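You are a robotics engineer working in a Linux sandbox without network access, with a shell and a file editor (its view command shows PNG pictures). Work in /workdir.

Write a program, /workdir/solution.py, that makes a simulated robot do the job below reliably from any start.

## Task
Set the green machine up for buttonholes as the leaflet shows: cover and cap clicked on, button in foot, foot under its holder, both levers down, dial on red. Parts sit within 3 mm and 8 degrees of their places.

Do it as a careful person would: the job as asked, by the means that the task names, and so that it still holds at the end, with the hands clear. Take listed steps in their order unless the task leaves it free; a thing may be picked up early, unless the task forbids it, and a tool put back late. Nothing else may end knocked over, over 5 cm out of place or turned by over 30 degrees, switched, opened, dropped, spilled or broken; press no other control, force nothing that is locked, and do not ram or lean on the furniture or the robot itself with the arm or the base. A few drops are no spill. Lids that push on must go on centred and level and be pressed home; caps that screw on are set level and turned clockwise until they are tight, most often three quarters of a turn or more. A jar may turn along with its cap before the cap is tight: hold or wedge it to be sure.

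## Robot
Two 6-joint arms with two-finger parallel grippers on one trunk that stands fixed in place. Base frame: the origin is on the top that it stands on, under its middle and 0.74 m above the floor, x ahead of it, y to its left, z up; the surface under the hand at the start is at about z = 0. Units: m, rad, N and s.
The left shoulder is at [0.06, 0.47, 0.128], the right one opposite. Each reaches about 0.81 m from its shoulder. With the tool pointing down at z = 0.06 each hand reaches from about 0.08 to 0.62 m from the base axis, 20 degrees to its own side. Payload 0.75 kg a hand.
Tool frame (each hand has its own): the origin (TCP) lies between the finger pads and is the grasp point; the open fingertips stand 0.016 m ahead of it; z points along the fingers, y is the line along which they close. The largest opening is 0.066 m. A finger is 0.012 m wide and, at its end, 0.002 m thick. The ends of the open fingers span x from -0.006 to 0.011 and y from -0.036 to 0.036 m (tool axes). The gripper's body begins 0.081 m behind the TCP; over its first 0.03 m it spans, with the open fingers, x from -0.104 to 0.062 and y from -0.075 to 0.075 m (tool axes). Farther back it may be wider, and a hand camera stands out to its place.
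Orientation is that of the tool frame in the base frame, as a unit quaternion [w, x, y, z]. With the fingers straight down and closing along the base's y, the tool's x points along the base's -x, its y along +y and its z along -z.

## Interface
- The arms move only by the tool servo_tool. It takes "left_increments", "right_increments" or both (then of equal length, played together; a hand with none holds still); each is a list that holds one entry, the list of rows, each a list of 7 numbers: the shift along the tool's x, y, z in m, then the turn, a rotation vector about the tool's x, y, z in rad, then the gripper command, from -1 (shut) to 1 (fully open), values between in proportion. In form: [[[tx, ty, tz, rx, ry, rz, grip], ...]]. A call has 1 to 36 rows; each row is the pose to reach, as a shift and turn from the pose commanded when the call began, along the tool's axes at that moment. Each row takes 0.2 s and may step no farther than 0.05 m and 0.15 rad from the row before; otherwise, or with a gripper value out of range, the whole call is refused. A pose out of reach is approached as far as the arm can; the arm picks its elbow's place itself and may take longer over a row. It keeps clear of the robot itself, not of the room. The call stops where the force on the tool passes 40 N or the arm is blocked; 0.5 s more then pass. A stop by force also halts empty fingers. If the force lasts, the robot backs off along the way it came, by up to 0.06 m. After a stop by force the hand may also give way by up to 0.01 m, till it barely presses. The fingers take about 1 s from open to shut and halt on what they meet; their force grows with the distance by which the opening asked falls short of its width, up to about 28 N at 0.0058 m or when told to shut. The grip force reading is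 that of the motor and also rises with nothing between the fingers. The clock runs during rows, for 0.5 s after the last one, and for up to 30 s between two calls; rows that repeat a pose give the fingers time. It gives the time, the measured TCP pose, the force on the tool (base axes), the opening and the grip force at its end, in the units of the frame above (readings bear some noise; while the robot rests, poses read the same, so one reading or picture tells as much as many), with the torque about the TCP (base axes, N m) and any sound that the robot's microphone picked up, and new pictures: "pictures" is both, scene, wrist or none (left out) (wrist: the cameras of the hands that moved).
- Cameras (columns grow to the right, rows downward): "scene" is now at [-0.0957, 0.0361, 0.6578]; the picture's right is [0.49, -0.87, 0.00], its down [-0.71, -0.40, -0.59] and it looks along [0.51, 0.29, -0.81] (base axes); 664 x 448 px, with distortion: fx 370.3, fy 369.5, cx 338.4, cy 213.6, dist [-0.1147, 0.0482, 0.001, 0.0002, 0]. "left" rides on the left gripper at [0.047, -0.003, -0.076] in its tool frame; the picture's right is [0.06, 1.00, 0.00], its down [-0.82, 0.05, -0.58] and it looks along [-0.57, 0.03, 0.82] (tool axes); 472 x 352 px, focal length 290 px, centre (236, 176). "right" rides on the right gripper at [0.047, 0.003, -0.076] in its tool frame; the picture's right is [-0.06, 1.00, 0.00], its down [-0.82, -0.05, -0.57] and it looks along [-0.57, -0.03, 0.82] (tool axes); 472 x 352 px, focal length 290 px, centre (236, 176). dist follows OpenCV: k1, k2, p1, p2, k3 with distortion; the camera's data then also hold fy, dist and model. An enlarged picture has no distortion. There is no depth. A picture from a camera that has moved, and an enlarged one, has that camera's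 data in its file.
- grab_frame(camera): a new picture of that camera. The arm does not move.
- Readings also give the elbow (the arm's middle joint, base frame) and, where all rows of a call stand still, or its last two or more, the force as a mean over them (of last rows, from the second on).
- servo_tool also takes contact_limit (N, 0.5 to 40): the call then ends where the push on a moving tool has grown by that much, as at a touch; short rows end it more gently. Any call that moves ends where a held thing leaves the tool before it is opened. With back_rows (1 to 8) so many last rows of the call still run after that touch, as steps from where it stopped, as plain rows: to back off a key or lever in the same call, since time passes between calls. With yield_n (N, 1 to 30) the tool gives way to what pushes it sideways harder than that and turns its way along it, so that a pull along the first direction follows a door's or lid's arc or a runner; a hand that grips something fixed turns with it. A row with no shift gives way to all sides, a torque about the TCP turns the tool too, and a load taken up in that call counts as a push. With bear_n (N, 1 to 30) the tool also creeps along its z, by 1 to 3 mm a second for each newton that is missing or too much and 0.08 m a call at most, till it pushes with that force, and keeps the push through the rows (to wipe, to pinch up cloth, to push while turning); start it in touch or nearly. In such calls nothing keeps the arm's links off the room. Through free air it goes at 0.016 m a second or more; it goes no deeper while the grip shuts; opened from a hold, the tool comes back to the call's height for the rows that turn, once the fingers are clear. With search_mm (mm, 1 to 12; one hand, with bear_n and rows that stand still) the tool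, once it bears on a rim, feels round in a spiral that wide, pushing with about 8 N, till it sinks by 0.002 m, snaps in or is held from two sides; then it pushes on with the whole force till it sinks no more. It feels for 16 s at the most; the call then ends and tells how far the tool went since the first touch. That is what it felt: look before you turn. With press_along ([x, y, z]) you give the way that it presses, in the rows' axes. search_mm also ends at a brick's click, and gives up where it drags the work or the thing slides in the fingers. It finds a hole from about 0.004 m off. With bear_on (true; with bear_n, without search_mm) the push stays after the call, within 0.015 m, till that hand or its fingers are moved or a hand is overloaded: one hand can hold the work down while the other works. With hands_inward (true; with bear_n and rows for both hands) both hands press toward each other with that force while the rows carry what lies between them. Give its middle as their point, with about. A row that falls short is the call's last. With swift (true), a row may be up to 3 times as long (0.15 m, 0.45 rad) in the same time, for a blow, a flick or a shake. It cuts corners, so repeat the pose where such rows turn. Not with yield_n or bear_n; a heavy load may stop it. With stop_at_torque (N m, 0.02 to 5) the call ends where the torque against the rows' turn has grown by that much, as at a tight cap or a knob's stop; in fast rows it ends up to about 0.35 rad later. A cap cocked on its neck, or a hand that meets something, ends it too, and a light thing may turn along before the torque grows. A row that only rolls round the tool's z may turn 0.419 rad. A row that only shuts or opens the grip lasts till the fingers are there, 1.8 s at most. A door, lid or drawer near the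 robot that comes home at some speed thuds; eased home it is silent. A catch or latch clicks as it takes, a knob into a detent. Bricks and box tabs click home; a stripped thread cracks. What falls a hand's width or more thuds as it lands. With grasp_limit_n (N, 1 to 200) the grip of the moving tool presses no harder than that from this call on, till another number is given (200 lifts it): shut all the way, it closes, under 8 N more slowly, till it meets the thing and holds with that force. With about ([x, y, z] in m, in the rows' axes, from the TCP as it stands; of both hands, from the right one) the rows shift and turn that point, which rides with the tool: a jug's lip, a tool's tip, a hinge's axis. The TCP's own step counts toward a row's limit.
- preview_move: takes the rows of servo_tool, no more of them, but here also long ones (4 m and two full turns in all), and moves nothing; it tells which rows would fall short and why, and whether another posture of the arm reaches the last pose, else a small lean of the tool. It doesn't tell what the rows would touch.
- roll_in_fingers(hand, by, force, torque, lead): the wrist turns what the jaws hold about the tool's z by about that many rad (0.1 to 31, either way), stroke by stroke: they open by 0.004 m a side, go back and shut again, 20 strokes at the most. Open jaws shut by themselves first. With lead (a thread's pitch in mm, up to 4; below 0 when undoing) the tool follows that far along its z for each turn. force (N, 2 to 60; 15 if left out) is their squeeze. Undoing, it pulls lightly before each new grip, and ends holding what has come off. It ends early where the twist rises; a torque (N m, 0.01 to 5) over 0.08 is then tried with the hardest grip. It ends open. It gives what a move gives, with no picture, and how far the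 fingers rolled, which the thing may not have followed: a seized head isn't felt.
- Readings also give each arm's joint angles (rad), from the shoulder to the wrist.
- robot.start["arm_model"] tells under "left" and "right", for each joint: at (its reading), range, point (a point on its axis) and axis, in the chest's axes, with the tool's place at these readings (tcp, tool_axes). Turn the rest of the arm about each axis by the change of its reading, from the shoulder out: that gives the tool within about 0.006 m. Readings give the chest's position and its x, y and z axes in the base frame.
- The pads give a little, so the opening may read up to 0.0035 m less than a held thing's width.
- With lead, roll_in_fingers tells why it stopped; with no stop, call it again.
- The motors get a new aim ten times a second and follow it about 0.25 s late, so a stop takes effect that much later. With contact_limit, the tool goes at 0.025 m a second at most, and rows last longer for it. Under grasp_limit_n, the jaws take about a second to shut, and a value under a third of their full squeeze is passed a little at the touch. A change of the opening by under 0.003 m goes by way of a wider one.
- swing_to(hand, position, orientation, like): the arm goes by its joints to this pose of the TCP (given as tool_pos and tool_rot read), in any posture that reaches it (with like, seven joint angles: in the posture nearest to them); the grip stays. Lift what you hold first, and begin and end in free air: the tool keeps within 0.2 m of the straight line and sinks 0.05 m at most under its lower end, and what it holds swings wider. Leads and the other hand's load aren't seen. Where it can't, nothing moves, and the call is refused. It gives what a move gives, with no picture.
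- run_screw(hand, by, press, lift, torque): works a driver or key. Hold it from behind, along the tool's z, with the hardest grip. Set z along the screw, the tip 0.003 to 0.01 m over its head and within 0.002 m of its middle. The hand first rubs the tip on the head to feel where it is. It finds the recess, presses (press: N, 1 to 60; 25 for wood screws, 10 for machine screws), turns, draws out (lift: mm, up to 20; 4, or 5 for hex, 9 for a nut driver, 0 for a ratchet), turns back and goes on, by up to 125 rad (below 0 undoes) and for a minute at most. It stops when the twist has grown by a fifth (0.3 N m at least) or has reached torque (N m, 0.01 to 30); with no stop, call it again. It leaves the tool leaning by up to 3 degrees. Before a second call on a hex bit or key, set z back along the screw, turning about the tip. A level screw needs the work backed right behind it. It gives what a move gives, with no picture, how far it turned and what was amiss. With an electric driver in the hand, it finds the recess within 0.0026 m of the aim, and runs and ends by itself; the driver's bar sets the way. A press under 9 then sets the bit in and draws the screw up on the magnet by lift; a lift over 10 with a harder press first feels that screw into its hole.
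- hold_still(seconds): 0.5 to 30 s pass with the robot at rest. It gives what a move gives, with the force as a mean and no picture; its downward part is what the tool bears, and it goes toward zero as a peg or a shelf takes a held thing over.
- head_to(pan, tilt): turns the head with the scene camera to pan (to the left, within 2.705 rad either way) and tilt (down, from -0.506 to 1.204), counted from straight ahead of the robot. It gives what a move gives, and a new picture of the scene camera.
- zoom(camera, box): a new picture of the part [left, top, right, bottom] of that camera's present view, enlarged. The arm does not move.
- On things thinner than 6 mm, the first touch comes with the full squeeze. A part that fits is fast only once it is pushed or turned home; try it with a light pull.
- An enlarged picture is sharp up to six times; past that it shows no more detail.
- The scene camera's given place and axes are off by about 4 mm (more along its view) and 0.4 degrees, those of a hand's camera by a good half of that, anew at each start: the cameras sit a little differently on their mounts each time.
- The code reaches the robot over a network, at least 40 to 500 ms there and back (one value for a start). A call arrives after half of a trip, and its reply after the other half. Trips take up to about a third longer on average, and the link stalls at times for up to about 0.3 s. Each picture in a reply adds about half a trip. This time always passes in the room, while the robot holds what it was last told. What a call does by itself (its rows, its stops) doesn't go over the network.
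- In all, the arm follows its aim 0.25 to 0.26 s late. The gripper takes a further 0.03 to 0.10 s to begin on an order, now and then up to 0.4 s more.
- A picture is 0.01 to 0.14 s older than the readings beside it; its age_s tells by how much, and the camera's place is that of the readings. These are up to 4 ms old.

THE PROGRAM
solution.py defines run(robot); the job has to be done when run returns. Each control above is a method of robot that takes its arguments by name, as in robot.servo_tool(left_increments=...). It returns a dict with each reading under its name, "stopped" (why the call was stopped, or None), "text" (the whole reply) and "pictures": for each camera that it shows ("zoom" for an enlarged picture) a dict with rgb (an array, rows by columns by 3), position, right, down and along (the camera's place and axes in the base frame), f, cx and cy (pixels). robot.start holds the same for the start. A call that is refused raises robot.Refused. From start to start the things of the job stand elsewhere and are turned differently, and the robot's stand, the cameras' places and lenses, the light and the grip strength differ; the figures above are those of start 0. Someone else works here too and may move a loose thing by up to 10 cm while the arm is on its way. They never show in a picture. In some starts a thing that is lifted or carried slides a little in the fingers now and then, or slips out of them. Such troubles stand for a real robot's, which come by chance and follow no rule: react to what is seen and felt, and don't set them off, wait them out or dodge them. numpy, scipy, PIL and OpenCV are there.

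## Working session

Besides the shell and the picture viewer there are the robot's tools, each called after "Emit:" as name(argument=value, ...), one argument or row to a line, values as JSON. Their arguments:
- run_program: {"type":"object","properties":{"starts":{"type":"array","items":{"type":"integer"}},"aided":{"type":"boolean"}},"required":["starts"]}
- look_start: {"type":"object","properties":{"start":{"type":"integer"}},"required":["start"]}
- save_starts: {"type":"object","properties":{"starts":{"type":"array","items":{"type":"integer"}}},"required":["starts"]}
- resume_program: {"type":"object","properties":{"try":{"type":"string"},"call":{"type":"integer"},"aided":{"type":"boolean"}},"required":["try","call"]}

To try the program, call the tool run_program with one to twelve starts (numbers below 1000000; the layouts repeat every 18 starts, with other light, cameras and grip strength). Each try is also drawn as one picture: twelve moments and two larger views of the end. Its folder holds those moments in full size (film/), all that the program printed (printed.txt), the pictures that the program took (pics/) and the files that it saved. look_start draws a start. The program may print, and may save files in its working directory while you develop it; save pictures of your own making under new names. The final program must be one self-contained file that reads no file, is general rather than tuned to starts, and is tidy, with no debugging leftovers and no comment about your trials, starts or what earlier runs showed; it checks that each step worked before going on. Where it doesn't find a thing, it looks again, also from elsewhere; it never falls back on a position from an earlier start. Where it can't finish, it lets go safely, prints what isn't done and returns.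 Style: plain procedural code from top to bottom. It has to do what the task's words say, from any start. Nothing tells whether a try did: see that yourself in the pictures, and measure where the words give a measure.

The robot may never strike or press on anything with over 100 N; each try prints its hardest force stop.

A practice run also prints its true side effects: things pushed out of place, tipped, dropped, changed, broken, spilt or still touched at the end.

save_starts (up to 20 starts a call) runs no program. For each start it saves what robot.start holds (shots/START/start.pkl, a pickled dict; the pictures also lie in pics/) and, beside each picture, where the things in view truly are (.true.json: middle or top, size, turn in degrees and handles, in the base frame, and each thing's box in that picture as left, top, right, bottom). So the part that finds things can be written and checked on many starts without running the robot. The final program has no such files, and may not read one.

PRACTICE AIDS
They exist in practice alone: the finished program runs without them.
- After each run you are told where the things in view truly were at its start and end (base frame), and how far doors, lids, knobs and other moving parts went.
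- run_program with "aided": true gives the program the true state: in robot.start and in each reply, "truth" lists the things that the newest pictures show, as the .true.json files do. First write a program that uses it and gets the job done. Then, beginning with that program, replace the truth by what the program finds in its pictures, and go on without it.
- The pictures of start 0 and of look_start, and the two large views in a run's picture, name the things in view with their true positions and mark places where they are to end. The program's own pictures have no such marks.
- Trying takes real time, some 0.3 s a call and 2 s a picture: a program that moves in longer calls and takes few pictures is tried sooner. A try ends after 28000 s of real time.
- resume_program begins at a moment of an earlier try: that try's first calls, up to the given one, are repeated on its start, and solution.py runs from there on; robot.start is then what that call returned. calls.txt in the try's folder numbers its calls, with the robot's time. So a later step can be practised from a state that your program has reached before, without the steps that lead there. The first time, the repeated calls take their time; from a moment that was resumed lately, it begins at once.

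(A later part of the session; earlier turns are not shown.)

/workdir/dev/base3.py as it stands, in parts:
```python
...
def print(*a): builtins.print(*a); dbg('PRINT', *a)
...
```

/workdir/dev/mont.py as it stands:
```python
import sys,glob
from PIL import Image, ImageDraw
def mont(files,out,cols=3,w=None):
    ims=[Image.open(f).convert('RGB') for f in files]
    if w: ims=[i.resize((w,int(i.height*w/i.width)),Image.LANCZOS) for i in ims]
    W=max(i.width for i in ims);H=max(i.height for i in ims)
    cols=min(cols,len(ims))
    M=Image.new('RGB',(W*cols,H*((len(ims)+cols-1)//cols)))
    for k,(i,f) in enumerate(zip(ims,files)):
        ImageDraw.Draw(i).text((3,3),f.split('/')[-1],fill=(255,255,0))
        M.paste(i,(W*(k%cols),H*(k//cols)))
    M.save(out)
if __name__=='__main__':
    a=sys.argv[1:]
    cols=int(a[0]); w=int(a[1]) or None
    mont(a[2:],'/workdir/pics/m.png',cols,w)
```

View /workdir/pics/m.png

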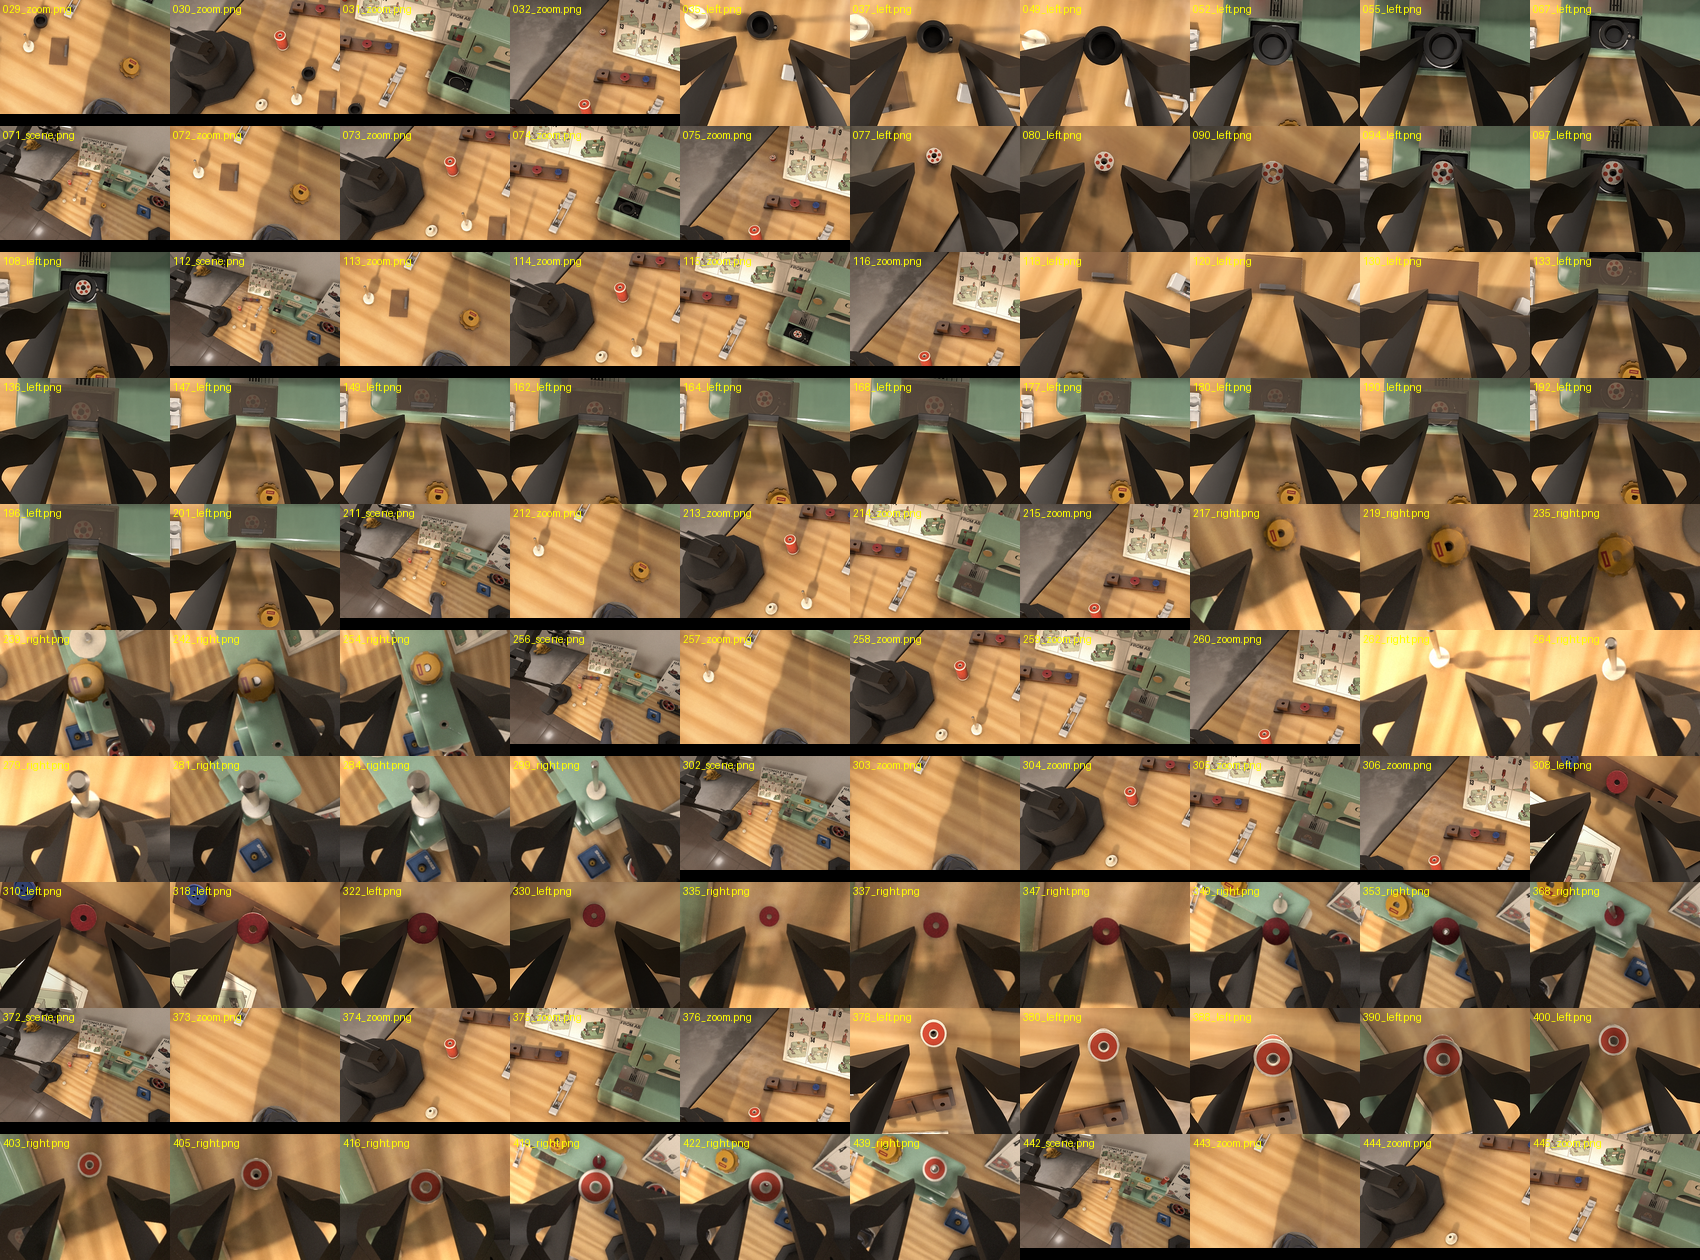

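```bash
cd /workdir; sed -n 1753,2104p solution.py
```

```text
# ---------------------------------------------------------------- putting it on the machine

def put_room(hand, seat, spare):
    name = arms[hand]['load']
    poses = [tool_at(hand, seat, by) for by in (Z * seat_ways(name)[1], seat_ways(name)[2])]
    return min(leeway(hand, poses, arms[hand]['width'], [name] + BENEATH.get(name, []), spare), 0)


def seat_for(hand):
    """The held part's seat; a round part is turned as suits the hand."""
    name, heading = arms[hand]['load'], heading_of(inv(arms[hand]['hold']))
    turns = [0] if name in KEYED else dict.fromkeys(way[1] * DEG - heading for way in PLACINGS[name])
    return max((seat_of(name) @ pose(turn=Z * turn) for turn in turns), key=lambda seat: put_room(hand, seat, 0.1) + put_room(hand, seat, 0.03))


def look_round(hand, seat):
    """Looks how the part lies in the fingers and where the machine is, and whether that leaves the hand room at the seat."""
    name, view = arms[hand]['load'], hand_view(hand)
    feel(hand, view)
    sight(hand, view, 'machine')
    if name == 'button':
        sight(hand, view, 'foot', level_freedoms(things['foot'], 0.0008, 0.015))
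    if put_room(hand, seat, 0.03) < -0.011:
        raise Trouble('the %s lies askew in the fingers' % name)


def tool_at(hand, seat, by):
    """The tool's pose that holds the part so far off its seat."""
    return shifted(seat, by) @ inv(arms[hand]['hold'])


def off_seat(hand, seat):
    return (part_pose(hand) - seat)[:3, 3]


def stir(hand, seat, radius, push):
    """Leads the part round in a widening spiral while it bears down."""
    start = shifted(tool_pose(hand), -Z * push)
    start[:2, 3] += (seat - part_pose(hand))[:2, 3]
    shares = np.r_[np.linspace(0.15, 1, 24), np.linspace(0.9, 0, 8)]
    path = [solve(hand, shifted(start, radius * share * np.array([np.cos(k * 0.8), np.sin(k * 0.8), 0])), 0) for k, share in enumerate(shares)]
    follow(hand, [q for q in path if q is not None], learn=False)


def insert(hand, seat, entry, release):
    """Leads the held part into its hole or onto its pin, and down to where it is let go."""
    name = arms[hand]['load']
    goal, deep = max(release, entry - 0.008), max(entry - 0.005, (entry + release) / 2)
    glide(hand, tool_at(hand, seat, Z * max(entry + 0.009, 0.022 if name == 'basket' else 0)))
    for _ in range(4):
        glide(hand, tool_at(hand, seat, Z * (entry + 0.003)), 0.025)
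        look_round(hand, seat)
        point = arms[hand]['hold'][:3, 3]
        drift = dip_step(hand, point, off_seat(hand, seat)[2] - entry)[1]
        settle(hand, tool_at(hand, seat, Z * (entry + 0.003) - drift), 0.0005, point, 0.002)
        dip(hand, off_seat(hand, seat)[2] - goal + 0.002, point)
        if off_seat(hand, seat)[2] > deep:
            stir(hand, seat, 0.003, 0.005)
            if deep < off_seat(hand, seat)[2] < entry - 0.002:
                dip(hand, off_seat(hand, seat)[2] - goal + 0.002, point)
        if off_seat(hand, seat)[2] < deep and (name != 'cover' or np.hypot(*off_seat(hand, seat)[:2]) < 0.0016):
            break
        rise(hand, 0.005)
        glide(hand, tool_at(hand, seat, Z * (entry + 0.008)), 0.025)
    else:
        raise Trouble('the %s did not go on' % name)
    if goal > release:
        for level in np.arange(release + 0.005, goal - 0.008, 0.02)[::-1]:
            glide(hand, tool_at(hand, seat, Z * level), 0.03, False)
        glide(hand, tool_at(hand, seat, Z * (release - 0.003)), 0.03, False)


def lay(hand, seat, release, within):
    """Brings the held part just over its place, as exactly as the camera can tell."""
    name = arms[hand]['load']
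    glide(hand, tool_at(hand, seat, Z * (release + 0.003)), 0.025)
    for k in range(9):
        look_round(hand, seat)
        if name == 'button':
            seat[:3, 3] = seat_of(name)[:3, 3]
        point = arms[hand]['hold'][:3, 3]
        if k == 0:
            come_down(hand, tool_at(hand, seat, Z * release), 0.0025, 0.0005, point)
        elif np.hypot(*off_seat(hand, seat)[:2]) < within * max(1, k / 4):
            return
        else:
            settle(hand, tool_at(hand, seat, Z * release), 0.0004, point, 0.002)
    raise Trouble('the %s did not come over its place' % name)


def near_seat(view, name, shape, seat, doubted):
    """Fits a part at its seat and, in case of doubt, also askew beside it; None if it does not show."""
    found, met = fit(view, shape, seat, freedoms(seat[:3, 3], (0.0015, 0.0015, 0.001), (0.02, 0.02, 0.04)), 16)[:2]
    if met < 0.62 or doubted:
        free = freedoms(seat[:3, 3], (0.005, 0.005, 0.003), (0.03, 0.03, 0.1) if name == 'cover' else (0.15, 0.15, 0.1))
        askew, better = fit(view, shape, seat, free, 55, spread(view, shape, seat, free, 120), 8)[:2]
        if better > met + (0.05 if name == 'cover' else 0.13):
            found = askew
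        met = max(met, better)
    if met < 0.7 and SYMMETRY.get(name):
        found, met = max((found, met), best_turn(view, shape, found, 72), key=lambda find: find[1])
    return found if met > 0.57 else None


def locate(hand, name, doubted=False):
    """Looks where a part that was let go on the machine truly lies, and where it should; None if it does not show.
    The cover's outline is much like that of its well, so its rib counts most. Glare may take the button's colour away."""
    view, shape, seat = hand_view(hand), SHAPES[name], things[name]
    sight(hand, view, 'machine')
    if name == 'button':
        swivel = freedoms(apply(things['foot'], -34 * MM * X), (0.001, 0.001, 0), (0, 0, 0.07))
        sight(hand, view, 'foot', swivel, starts=80)
        seat[:] = pose(seat_of(name)[:3, 3], Z * yaw_of(seat))
    view['screens'] = [screen for screen in view['screens'] if screen[0] is not shape]
    if name == 'cover':
        rib = shape['edges'][shape['edges'][:, 2] > 0.01]
        shape = {**shape, 'edges': np.vstack([shape['edges'], rib, rib])}
    found = near_seat(view, name, shape, seat, doubted)
    if found is None and name == 'button':
        found = near_seat(view, name, button_model(ANY), seat, doubted)
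    return found


def sits(name, seat, found):
    """Whether a part's pose is near enough to its seat."""
    off, (most_far, most_high, most_tilt, most_turn) = inv(seat) @ found, LIMITS[name]
    return (np.hypot(*off[:2, 3] / most_far) < MM and off[2, 3] < most_high * MM
            and off[2, 2] > np.cos(most_tilt * DEG) and abs(yaw_of(off)) <= most_turn * DEG)


def seated(hand, name, doubted=False):
    """Looks whether a part sits as it should. If not, the place where it lies is noted."""
    seat = things[name]
    found = locate(hand, name, doubted)
    if found is None:
        go(hand, backed(tool_pose(hand), 0.03))
        found = locate(hand, name, doubted)
    if found is None:
        raise lose(name)
    if sits(name, seat, found):
        return True
    things[name] = found
    return False


def back_out(hand, seat):
    """Takes the held part off the machine the way it came."""
    name = arms[hand]['load']
    entry, _, away = seat_ways(name)
    glide(hand, shifted(tool_pose(hand), Z * max(entry + 0.003 - off_seat(hand, seat)[2], 0)), 0.03, False)
    if name == 'foot':
        glide(hand, tool_at(hand, seat, away * (0.27, 0.27, 0.5)), 0.03)
        glide(hand, tool_at(hand, seat, away * (0.3, 0.3, 1)), 0.03)
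    glide(hand, tool_at(hand, seat, away) if name == 'foot' else shifted(tool_pose(hand), 0.015 * Z))


def take_back(name, even_if_seated=True):
    """Takes a part off the machine again, with the grip that puts it there. Gives the hand.
    The button is only looked at, since the fingers find no hold on it between the foot's jaws."""
    grip = next(iter(placings(name)), PLACINGS[name][0]) + GRIPS[name]
    hand, heading, lean, point, width = grip
    pick, gap = {'point': np.array(point) * MM, 'width': width * MM, 'grip': grip}, (width + 7) * MM

    def grasp():
        turn = yaw_of(things[name if name in FLAT_SIDED else 'machine'])
        return tip_pose(apply(things[name], pick['point']) / MM, heading + turn / DEG, lean)

    arms[hand]['grip'] = 2 * gap / WIDEST - 1
    for _ in range(3):
        go(hand, backed(grasp(), 0.04))
        found = locate(hand, name, True)
        if found is None:
            raise lose(name)
        things[name] = found
        if name == 'button' or not even_if_seated and sits(name, seat_of(name), found):
            return hand
        if close_on(hand, name, pick, grasp(), gap):
            back_out(hand, seat_of(name))
            feel(hand, hand_view(hand))
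            return hand
    raise Trouble('the %s could not be taken off the machine' % name)


def put_on(hand, aside=0):
    """Puts the held part on its place on the machine and looks whether it sits; if not, it is taken up again."""
    name = arms[hand]['load']
    (entry, release, away), on_top = seat_ways(name), seat_of(name)[2, 3] > 0.2
    for tries_left in (3, 2, 1, 0):
        seat = shifted(seat_for(hand), aside)
        toward = unit(tool_at(hand, seat, 0)[:3, 2] * (1, 1, 0))
        go(hand, tool_at(hand, seat, away - toward * on_top * (0.055 if name == 'cam' else 0.04)))
        look_round(hand, seat)
        if arms[hand]['gap'] > arms[hand]['shut_at'] + 0.0007:
            raise Trouble('the %s has wedged the fingers apart' % name)
        try:
            if name == 'foot':
                # It passes high over the cover's edge, and then low under the holder.
                settle(hand, tool_at(hand, seat, away), 0.002)
                glide(hand, tool_at(hand, seat, away * (0.3, 0.3, 0.9)))
                look_round(hand, seat)
                settle(hand, tool_at(hand, seat, away * (0.27, 0.27, 0.5)), 0.002, height=0.001)
            if name in ('foot', 'button'):
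                lay(hand, seat, release, 0.001 if name == 'foot' else 0.0006)
            else:
                insert(hand, seat, entry, release)
        except Trouble:
            if arms[hand]['load']:
                back_out(hand, seat)
            raise
        let_go(hand, SPARE_GAP if on_top else 0.005)
        things[name] = seat
        if seated(hand, name):
            return hand
        if tries_left:
            print('the %s does not seem to sit right' % name)
            hand = take_back(name, name in CATCHES)
            if not arms[hand]['load']:
                return hand
    raise Trouble('the %s does not sit right' % name)


def shift_foot():
    """Takes up the foot, whose pin the holder has missed, and lays it a little farther to the front or to the back."""
    hand, seat = take_back('foot'), seat_of('foot')
    put_on(hand, -seat[:3, 0] * np.sign(apply(inv(seat), things['foot'][:3, 3])[0] - 0.0005) * 0.001)


def clicked(since):
    """Whether a catch was heard to take since then, and not to come loose again."""
    heard = [sound for sound in sounds[since:] if sound in ('snap', 'click', 'pop')]
    return bool(heard) and heard[-1] != 'pop'


def press_home(hand, name, since):
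    """Presses on the middle of a part with the fingertips till its catch takes."""
    top = apply(things[name], Z * CATCHES[name] * MM)
    T = tip_pose(top / MM, heading_of(tool_pose(hand)) / DEG, lean_of(tool_pose(hand)) / DEG)
    for again in (False, True, True):
        if clicked(since) or again and not seated(hand, name, True):
            break
        set_gap(hand, 0.006)
        glide(hand, shifted(T, 0.014 * Z))
        settle(hand, shifted(T, 0.007 * Z), 0.001)
        for depth in (0.006, 0.013, 0.02, 0.028):
            if not clicked(since):
                glide(hand, shifted(T, -Z * depth), 0.025, False)
        glide(hand, shifted(T, 0.008 * Z), 0.025, False)
        arms[hand]['grip'] = 0.2
        glide(hand, backed(T, 0.04))
    if not clicked(since):
        raise Trouble('the %s did not click' % name)


def bear_on(hand, T):
    """Brings the fingertips down to a pose and on, till they bear on what is there."""
    glide(hand, shifted(T, 0.012 * Z))
    settle(hand, shifted(T, 0.006 * Z), 0.001)
    dip(hand, apply(tool_pose(hand) - T, TIP)[2] + 0.004)


def drag_button(hand, T, way):
    """The fingertips bear on the button's top and lead it a little way."""
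    set_gap(hand, 0.006)
    bear_on(hand, T)
    start = shifted(tool_pose(hand), -0.003 * Z)
    follow(hand, line_to(hand, shifted(start, way + 0.001 * unit(way)), 0.002, start) or [arms[hand]['q']], learn=False)


def sweep_button(hand, T, way):
    """The fingertips feel how high the button lies over its tray, and at that height push its raised rim toward the tray."""
    set_gap(hand, 0)
    bear_on(hand, shifted(T, way))
    T = shifted(T, Z * (apply(tool_pose(hand) - T, TIP)[2] - 0.0008))
    rise(hand, 0.006)
    come_down(hand, shifted(T, -0.016 * unit(way)), 0.006, 0.0015, tries=6)
    glide(hand, shifted(T, way - 0.009 * unit(way)), 0.01)


def face_of(view, T):
    """The button's pose by the holes and the ring on its face, in a sharp view, and how well they fit."""
    face = model([circle((0, 0, 4), 7.85, n=48)] + [circle(c, 0.95, DARK, n=12) for c in around(4, 3.1, 4, 45)])
    free = freedoms(apply(T, 4 * MM * Z), 0.002, (0.15, 0.15, 0.1))
    T = fit(view, face, T, free, 40, [(T @ pose(turn=Z * a * DEG), np.zeros(6)) for a in range(0, 90, 10)], 6)[0]
    return fit(view, face, T, free, 6, spread(view, face, T, free, 40), 6)[:2]


def button_slope(hand):
    """The way downhill on the button, as long as the sine of its tilt. This shows only from aslant."""
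    top = apply(things['button'], 5 * MM * Z)
    poses = [backed(tip_pose(top / MM + Z * up, heading, -55), 0.025) for up in (0, 25, 50) for heading in (80, 88)]
    go(hand, max(poses, key=lambda T: min(leeway(hand, [T], 0.03, ['button']), 0)))
    view = hand_view(hand)
    sight(hand, view, 'foot', starts=120)
    found, met = face_of(enlarged(view, top, camera=hand), things['button'])
    return found[:3, 2] * (1, 1, 0) * (met > 0.55)


def seat_button(hand):
    """Brings the button into its tray, if it lies on a jaw, and the foot back into line, which swivels under its holder at a touch."""
    heading, lean = heading_of(tool_pose(hand)) / DEG, lean_of(tool_pose(hand)) / DEG

    def on_top(turn=0):
        return tip_pose(apply(things['button'], 5 * MM * Z) / MM, heading + turn, lean)

    for tries_left in range(10, -1, -1):
        seat, top = seat_of('button'), apply(things['button'], 5 * MM * Z)
        in_tray = sits('button', seat, things['button'])
        way = -things['machine'][:3, 1] * apply(inv(things['machine']), top)[1] if in_tray else (seat[:3, 3] - top) * (1, 1, 0)
        if in_tray and np.linalg.norm(way) < (0.0018 if tries_left else 0.003):
            if tries_left < 2 or np.linalg.norm(slope := button_slope(hand)) < np.sin(7 * DEG):
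                return
            in_tray, way = False, 0.002 * unit(slope)
            go(hand, backed(on_top(), 0.042))
            seated(hand, 'button', True)
        if not tries_left:
            raise Trouble('the foot stands askew' if in_tray else 'the button is not in its tray')
        room, T = max(((min(leeway(hand, [shifted(T, -0.016 * unit(way))], 0, ['button', 'foot'], 0.03), -0.003), T)
                       for T in map(on_top, (0, 5, 10, -5))), key=lambda find: find[0])
        if in_tray or tries_left % 4 == 0 or room < -0.007:
            T = on_top()
            drag_button(hand, T, way)
        else:
            sweep_button(hand, T, way)
        relax(hand)
        rise(hand, 0.007)
        glide(hand, backed(tool_pose(hand), 0.02))
        arms[hand]['grip'] = -0.1
        glide(hand, backed(T, 0.042))
        seated(hand, 'button', True)


def add_landmark(name):
    """A part on top of the machine helps from now on to see where the machine is."""
    edges = moved(SHAPES[name]['edges'][:56 if name == 'cam' else None], inv(things['machine']) @ things[name])
    SHAPES['machine'] = {**SHAPES['machine'], 'edges': np.vstack([SHAPES['machine']['edges'], edges])}


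def install(name):
    if name not in things:
        print('the %s shows nowhere on the table and is sought on the machine' % name)
        things[name] = seat_of(name)
    hand, since = fetch(name), len(sounds)
    if arms[hand]['load']:
        hand = put_on(hand)
    if name in CATCHES:
        press_home(hand, name, since)
    if name == 'button':
        seat_button(hand)
    if name in ('cam', 'spindle', 'felt', 'reel'):
        add_landmark(name)
```

```bash
cd /workdir; cat > /tmp/ends.py <<'E'
import glob,sys
from PIL import Image, ImageDraw
starts=[82,89,90,91,92,93,94,95,96,97,98,99]
rows=[]
for s in starts:
    fs=sorted(glob.glob(f'runs/049_start{s}/pics/*.png'),key=lambda f:int(f.split('/')[-1].split('_')[0]))
    fs=[f for f in fs if not f.split('/')[-1].startswith('000')]
    ends=[];last=None
    for f in fs:
        if f.endswith(('left.png','right.png')): last=f
        elif f.endswith('scene.png') and last: ends.append(last); last=None
    if last: ends.append(last)
    rows.append(ends)
    print(s,[f.split('/')[-1][:-4] for f in ends])
for part,(a,b) in enumerate(((0,6),(6,12))):
    W,H=170,170
    n=max(len(r) for r in rows[a:b])-1
    M=Image.new('RGB',(W*min(n,12),H*6))
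    for j,r in enumerate(rows[a:b]):
        for k,f in enumerate(r[1:13]):
            im=Image.open(f).convert('RGB').crop((136,10,336,210)).resize((W,H),Image.LANCZOS)
            ImageDraw.Draw(im).text((2,2),f'{starts[a+j]} '+f.split('/')[-1][:-4],fill=(255,255,0))
            M.paste(im,(W*k,H*j))
    M.save(f'pics/ends{part}.png')
E
python /tmp/ends.py
```

```text
82 ['028_left', '095_left', '130_left', '189_left', '240_left', '309_right', '376_right', '449_right', '517_right', '547_left', '630_left', '699_right']
89 ['038_left', '087_left', '127_left', '196_left', '273_left', '363_right', '402_right', '444_right', '469_left', '516_right', '577_right', '648_right', '746_right', '832_right']
90 ['025_left', '074_left', '117_left', '195_left', '254_left', '321_right', '397_right', '487_right', '530_right', '619_right', '686_right']
91 ['025_left', '095_left', '134_left', '172_left', '222_left', '285_right', '351_right', '422_right', '473_right', '535_left', '618_right']
92 ['025_left', '073_left', '112_left', '175_left', '228_left', '300_right', '383_right', '457_right', '535_right', '640_right', '724_right']
93 ['025_left', '097_left', '141_left', '212_left', '263_left', '323_right', '395_right', '484_right', '522_right', '626_right', '697_right']
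94 ['025_left', '070_left', '106_left', '154_left', '213_left', '279_right', '357_right', '428_right', '500_right', '600_left', '670_right']
95 ['030_left', '109_left', '142_left', '209_left', '295_left', '375_right', '455_right', '517_right', '592_right', '681_left', '757_right']
96 ['025_left', '067_left', '108_left', '201_left', '254_right', '299_right', '368_right', '439_right', '503_right', '573_right', '640_right']
97 ['025_left', '074_left', '111_left', '151_left', '224_left', '292_right', '364_right', '412_right', '484_right', '571_right', '640_right']
98 ['025_left', '077_left', '125_left', '172_left', '250_left', '314_right', '393_right', '471_right', '537_right', '632_right', '707_right']
99 ['025_left', '068_left', '111_left', '178_left', '234_left', '275_right', '347_right', '397_right', '433_right', '493_right', '597_right', '669_right']
```

View /workdir/pics/ends0.png

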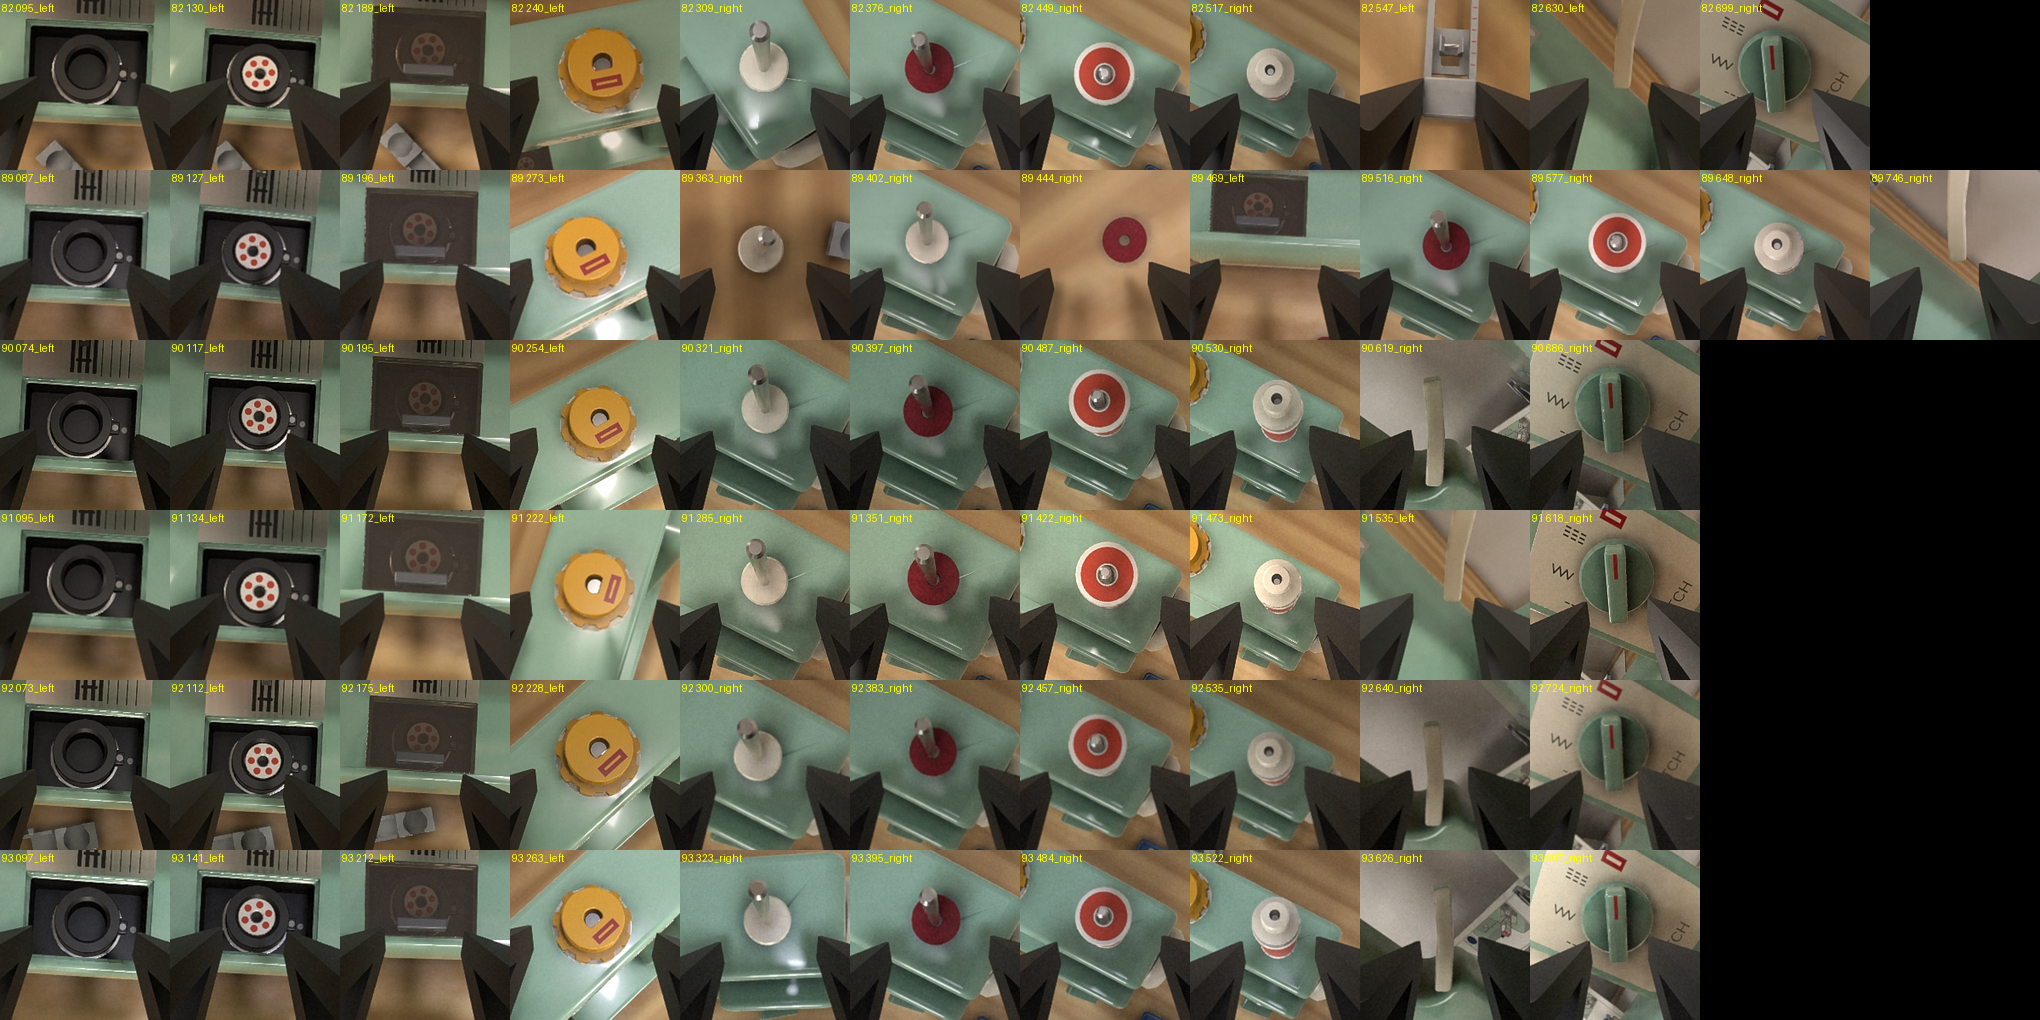

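View /workdir/pics/ends1.png

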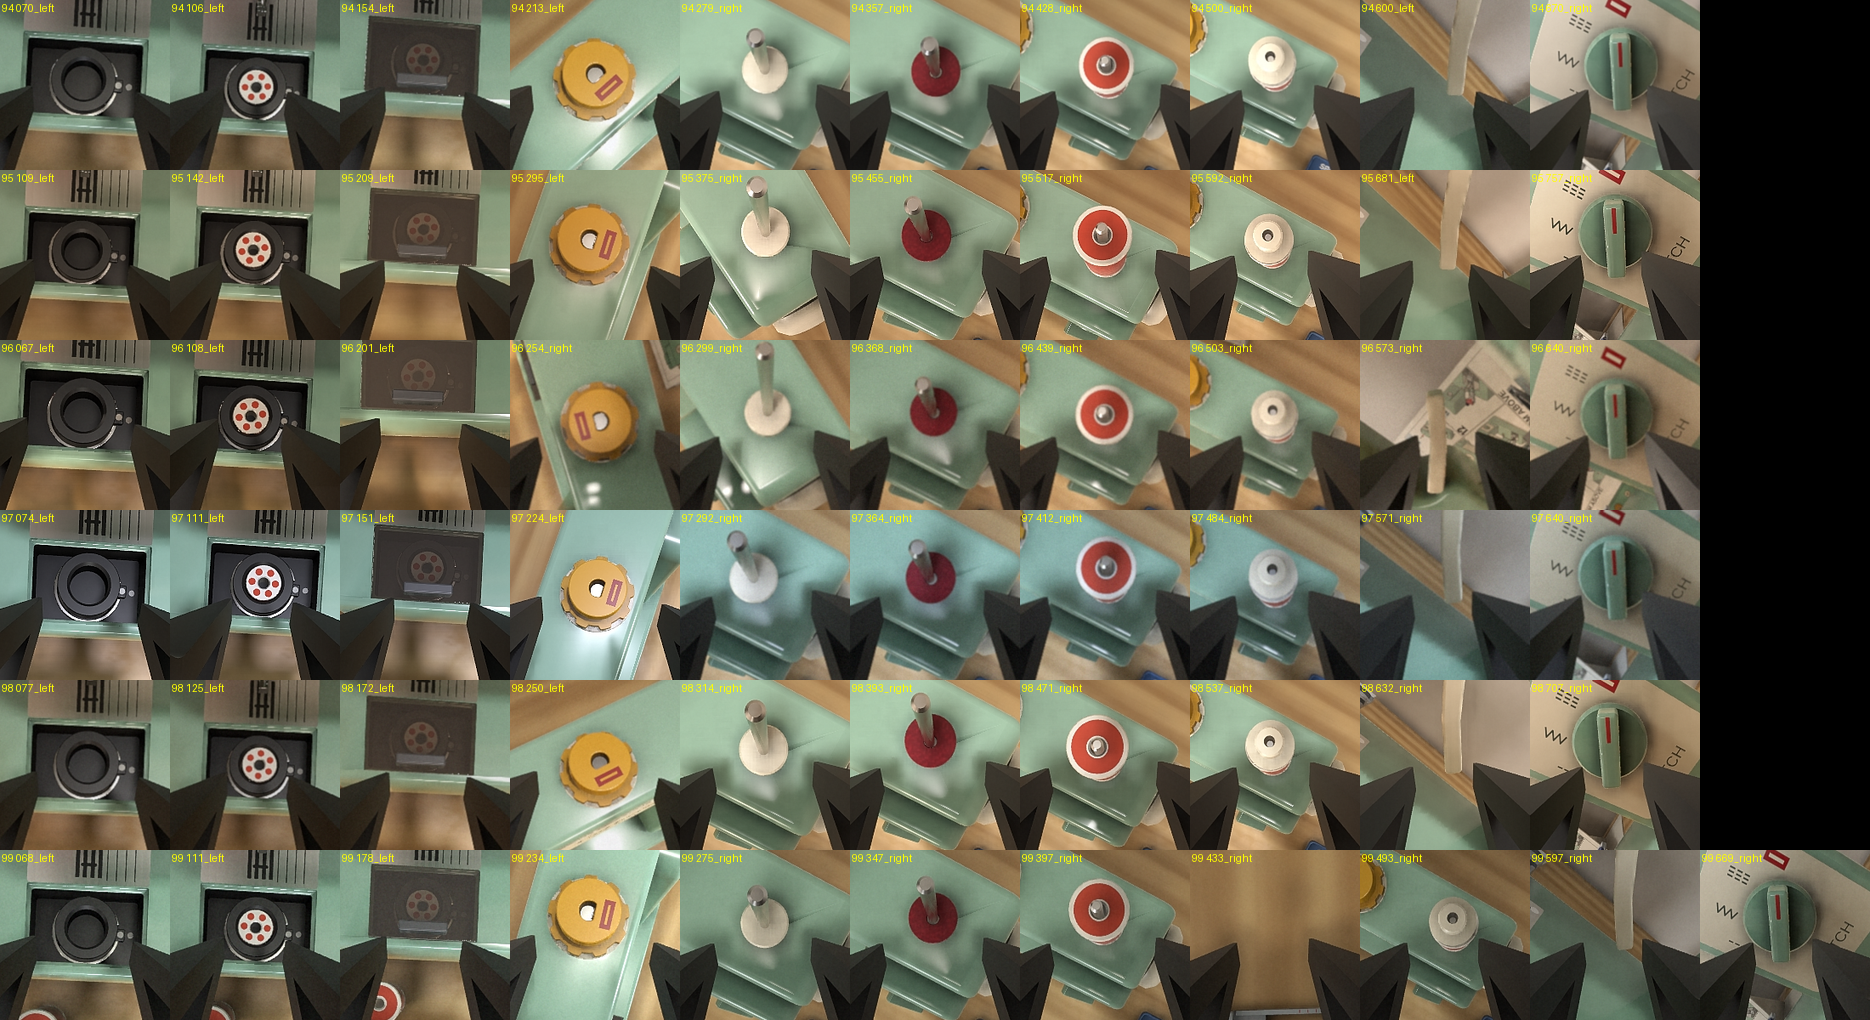

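```bash
cd /workdir; cat > /tmp/btn.py <<'E'
import glob
from PIL import Image, ImageDraw
starts=[82,89,90,91,92,93,94,95,96,97,98,99]
M=Image.new('RGB',(4*400,3*300))
for j,s in enumerate(starts):
    fs=sorted(glob.glob(f'runs/049_start{s}/pics/*_zoom.png'),key=lambda f:int(f.split('/')[-1].split('_')[0]))
    f=fs[-1]
    im=Image.open(f).convert('RGB').resize((400,300),Image.LANCZOS)
    ImageDraw.Draw(im).text((2,2),f'{s} '+f.split('/')[-1][:-4],fill=(255,255,0))
    M.paste(im,(400*(j%4),300*(j//4)))
M.save('pics/btn.png')
E
python /tmp/btn.py
pick(){ for f in runs/049_start$1/pics/*_{left,right}.png; do n=$((10#$(basename $f | cut -d_ -f1))); [ $n -ge $2 -a $n -le $3 ] && echo "$n $f"; done | sort -n | cut -d' ' -f2; }
python dev/mont.py 8 230 $(pick 82 520 575) $(pick 89 410 490) $(pick 99 400 450); cp pics/m.png pics/troubles049.png
```

```text
(no output)
```

View /workdir/pics/btn.png

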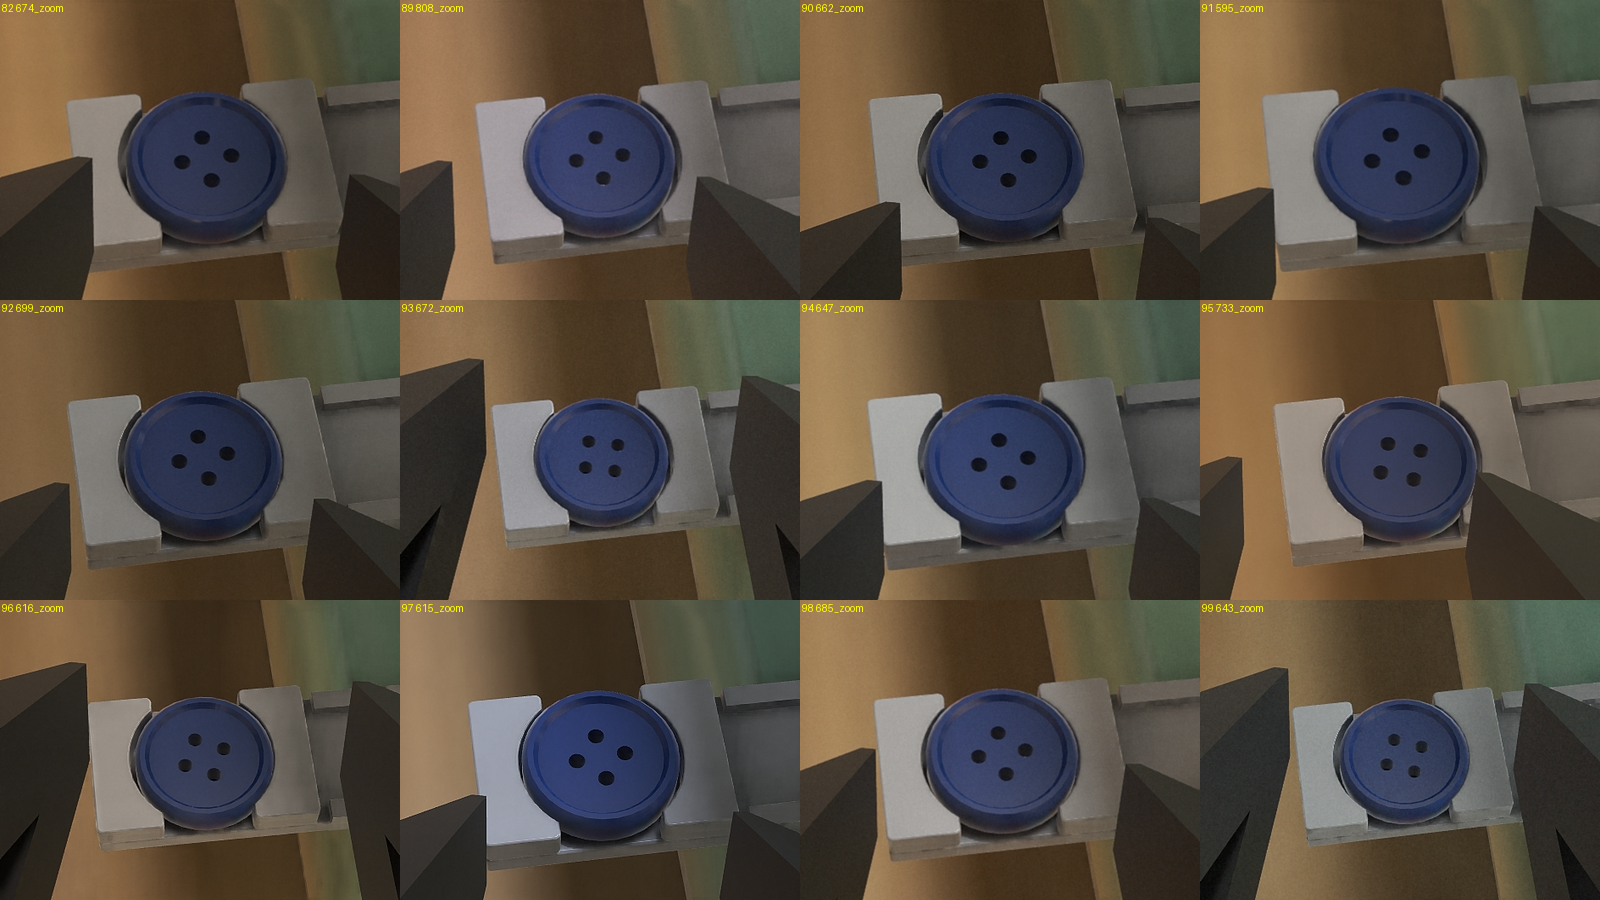

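View /workdir/pics/troubles049.png

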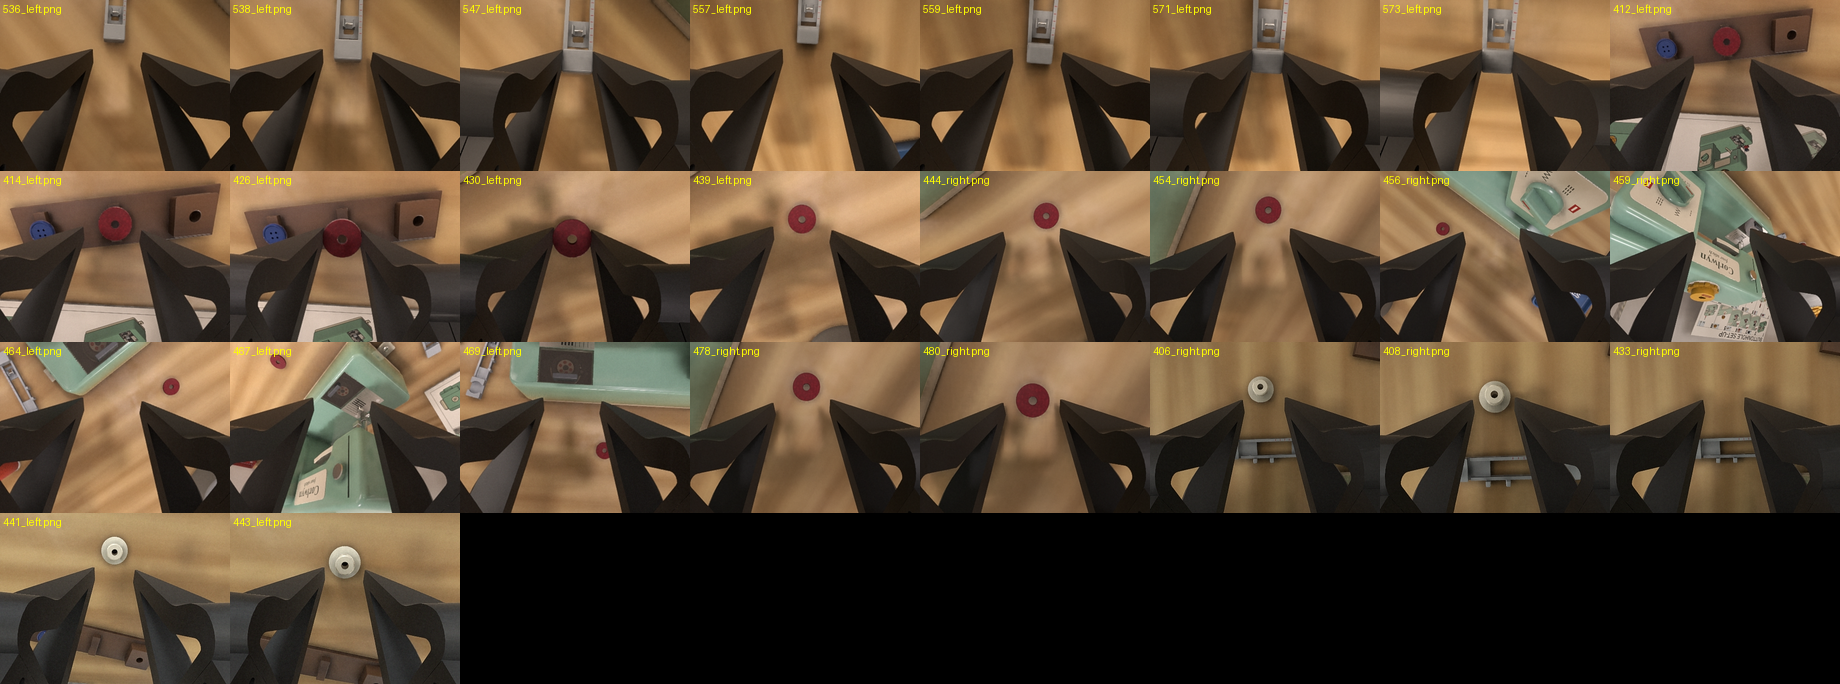

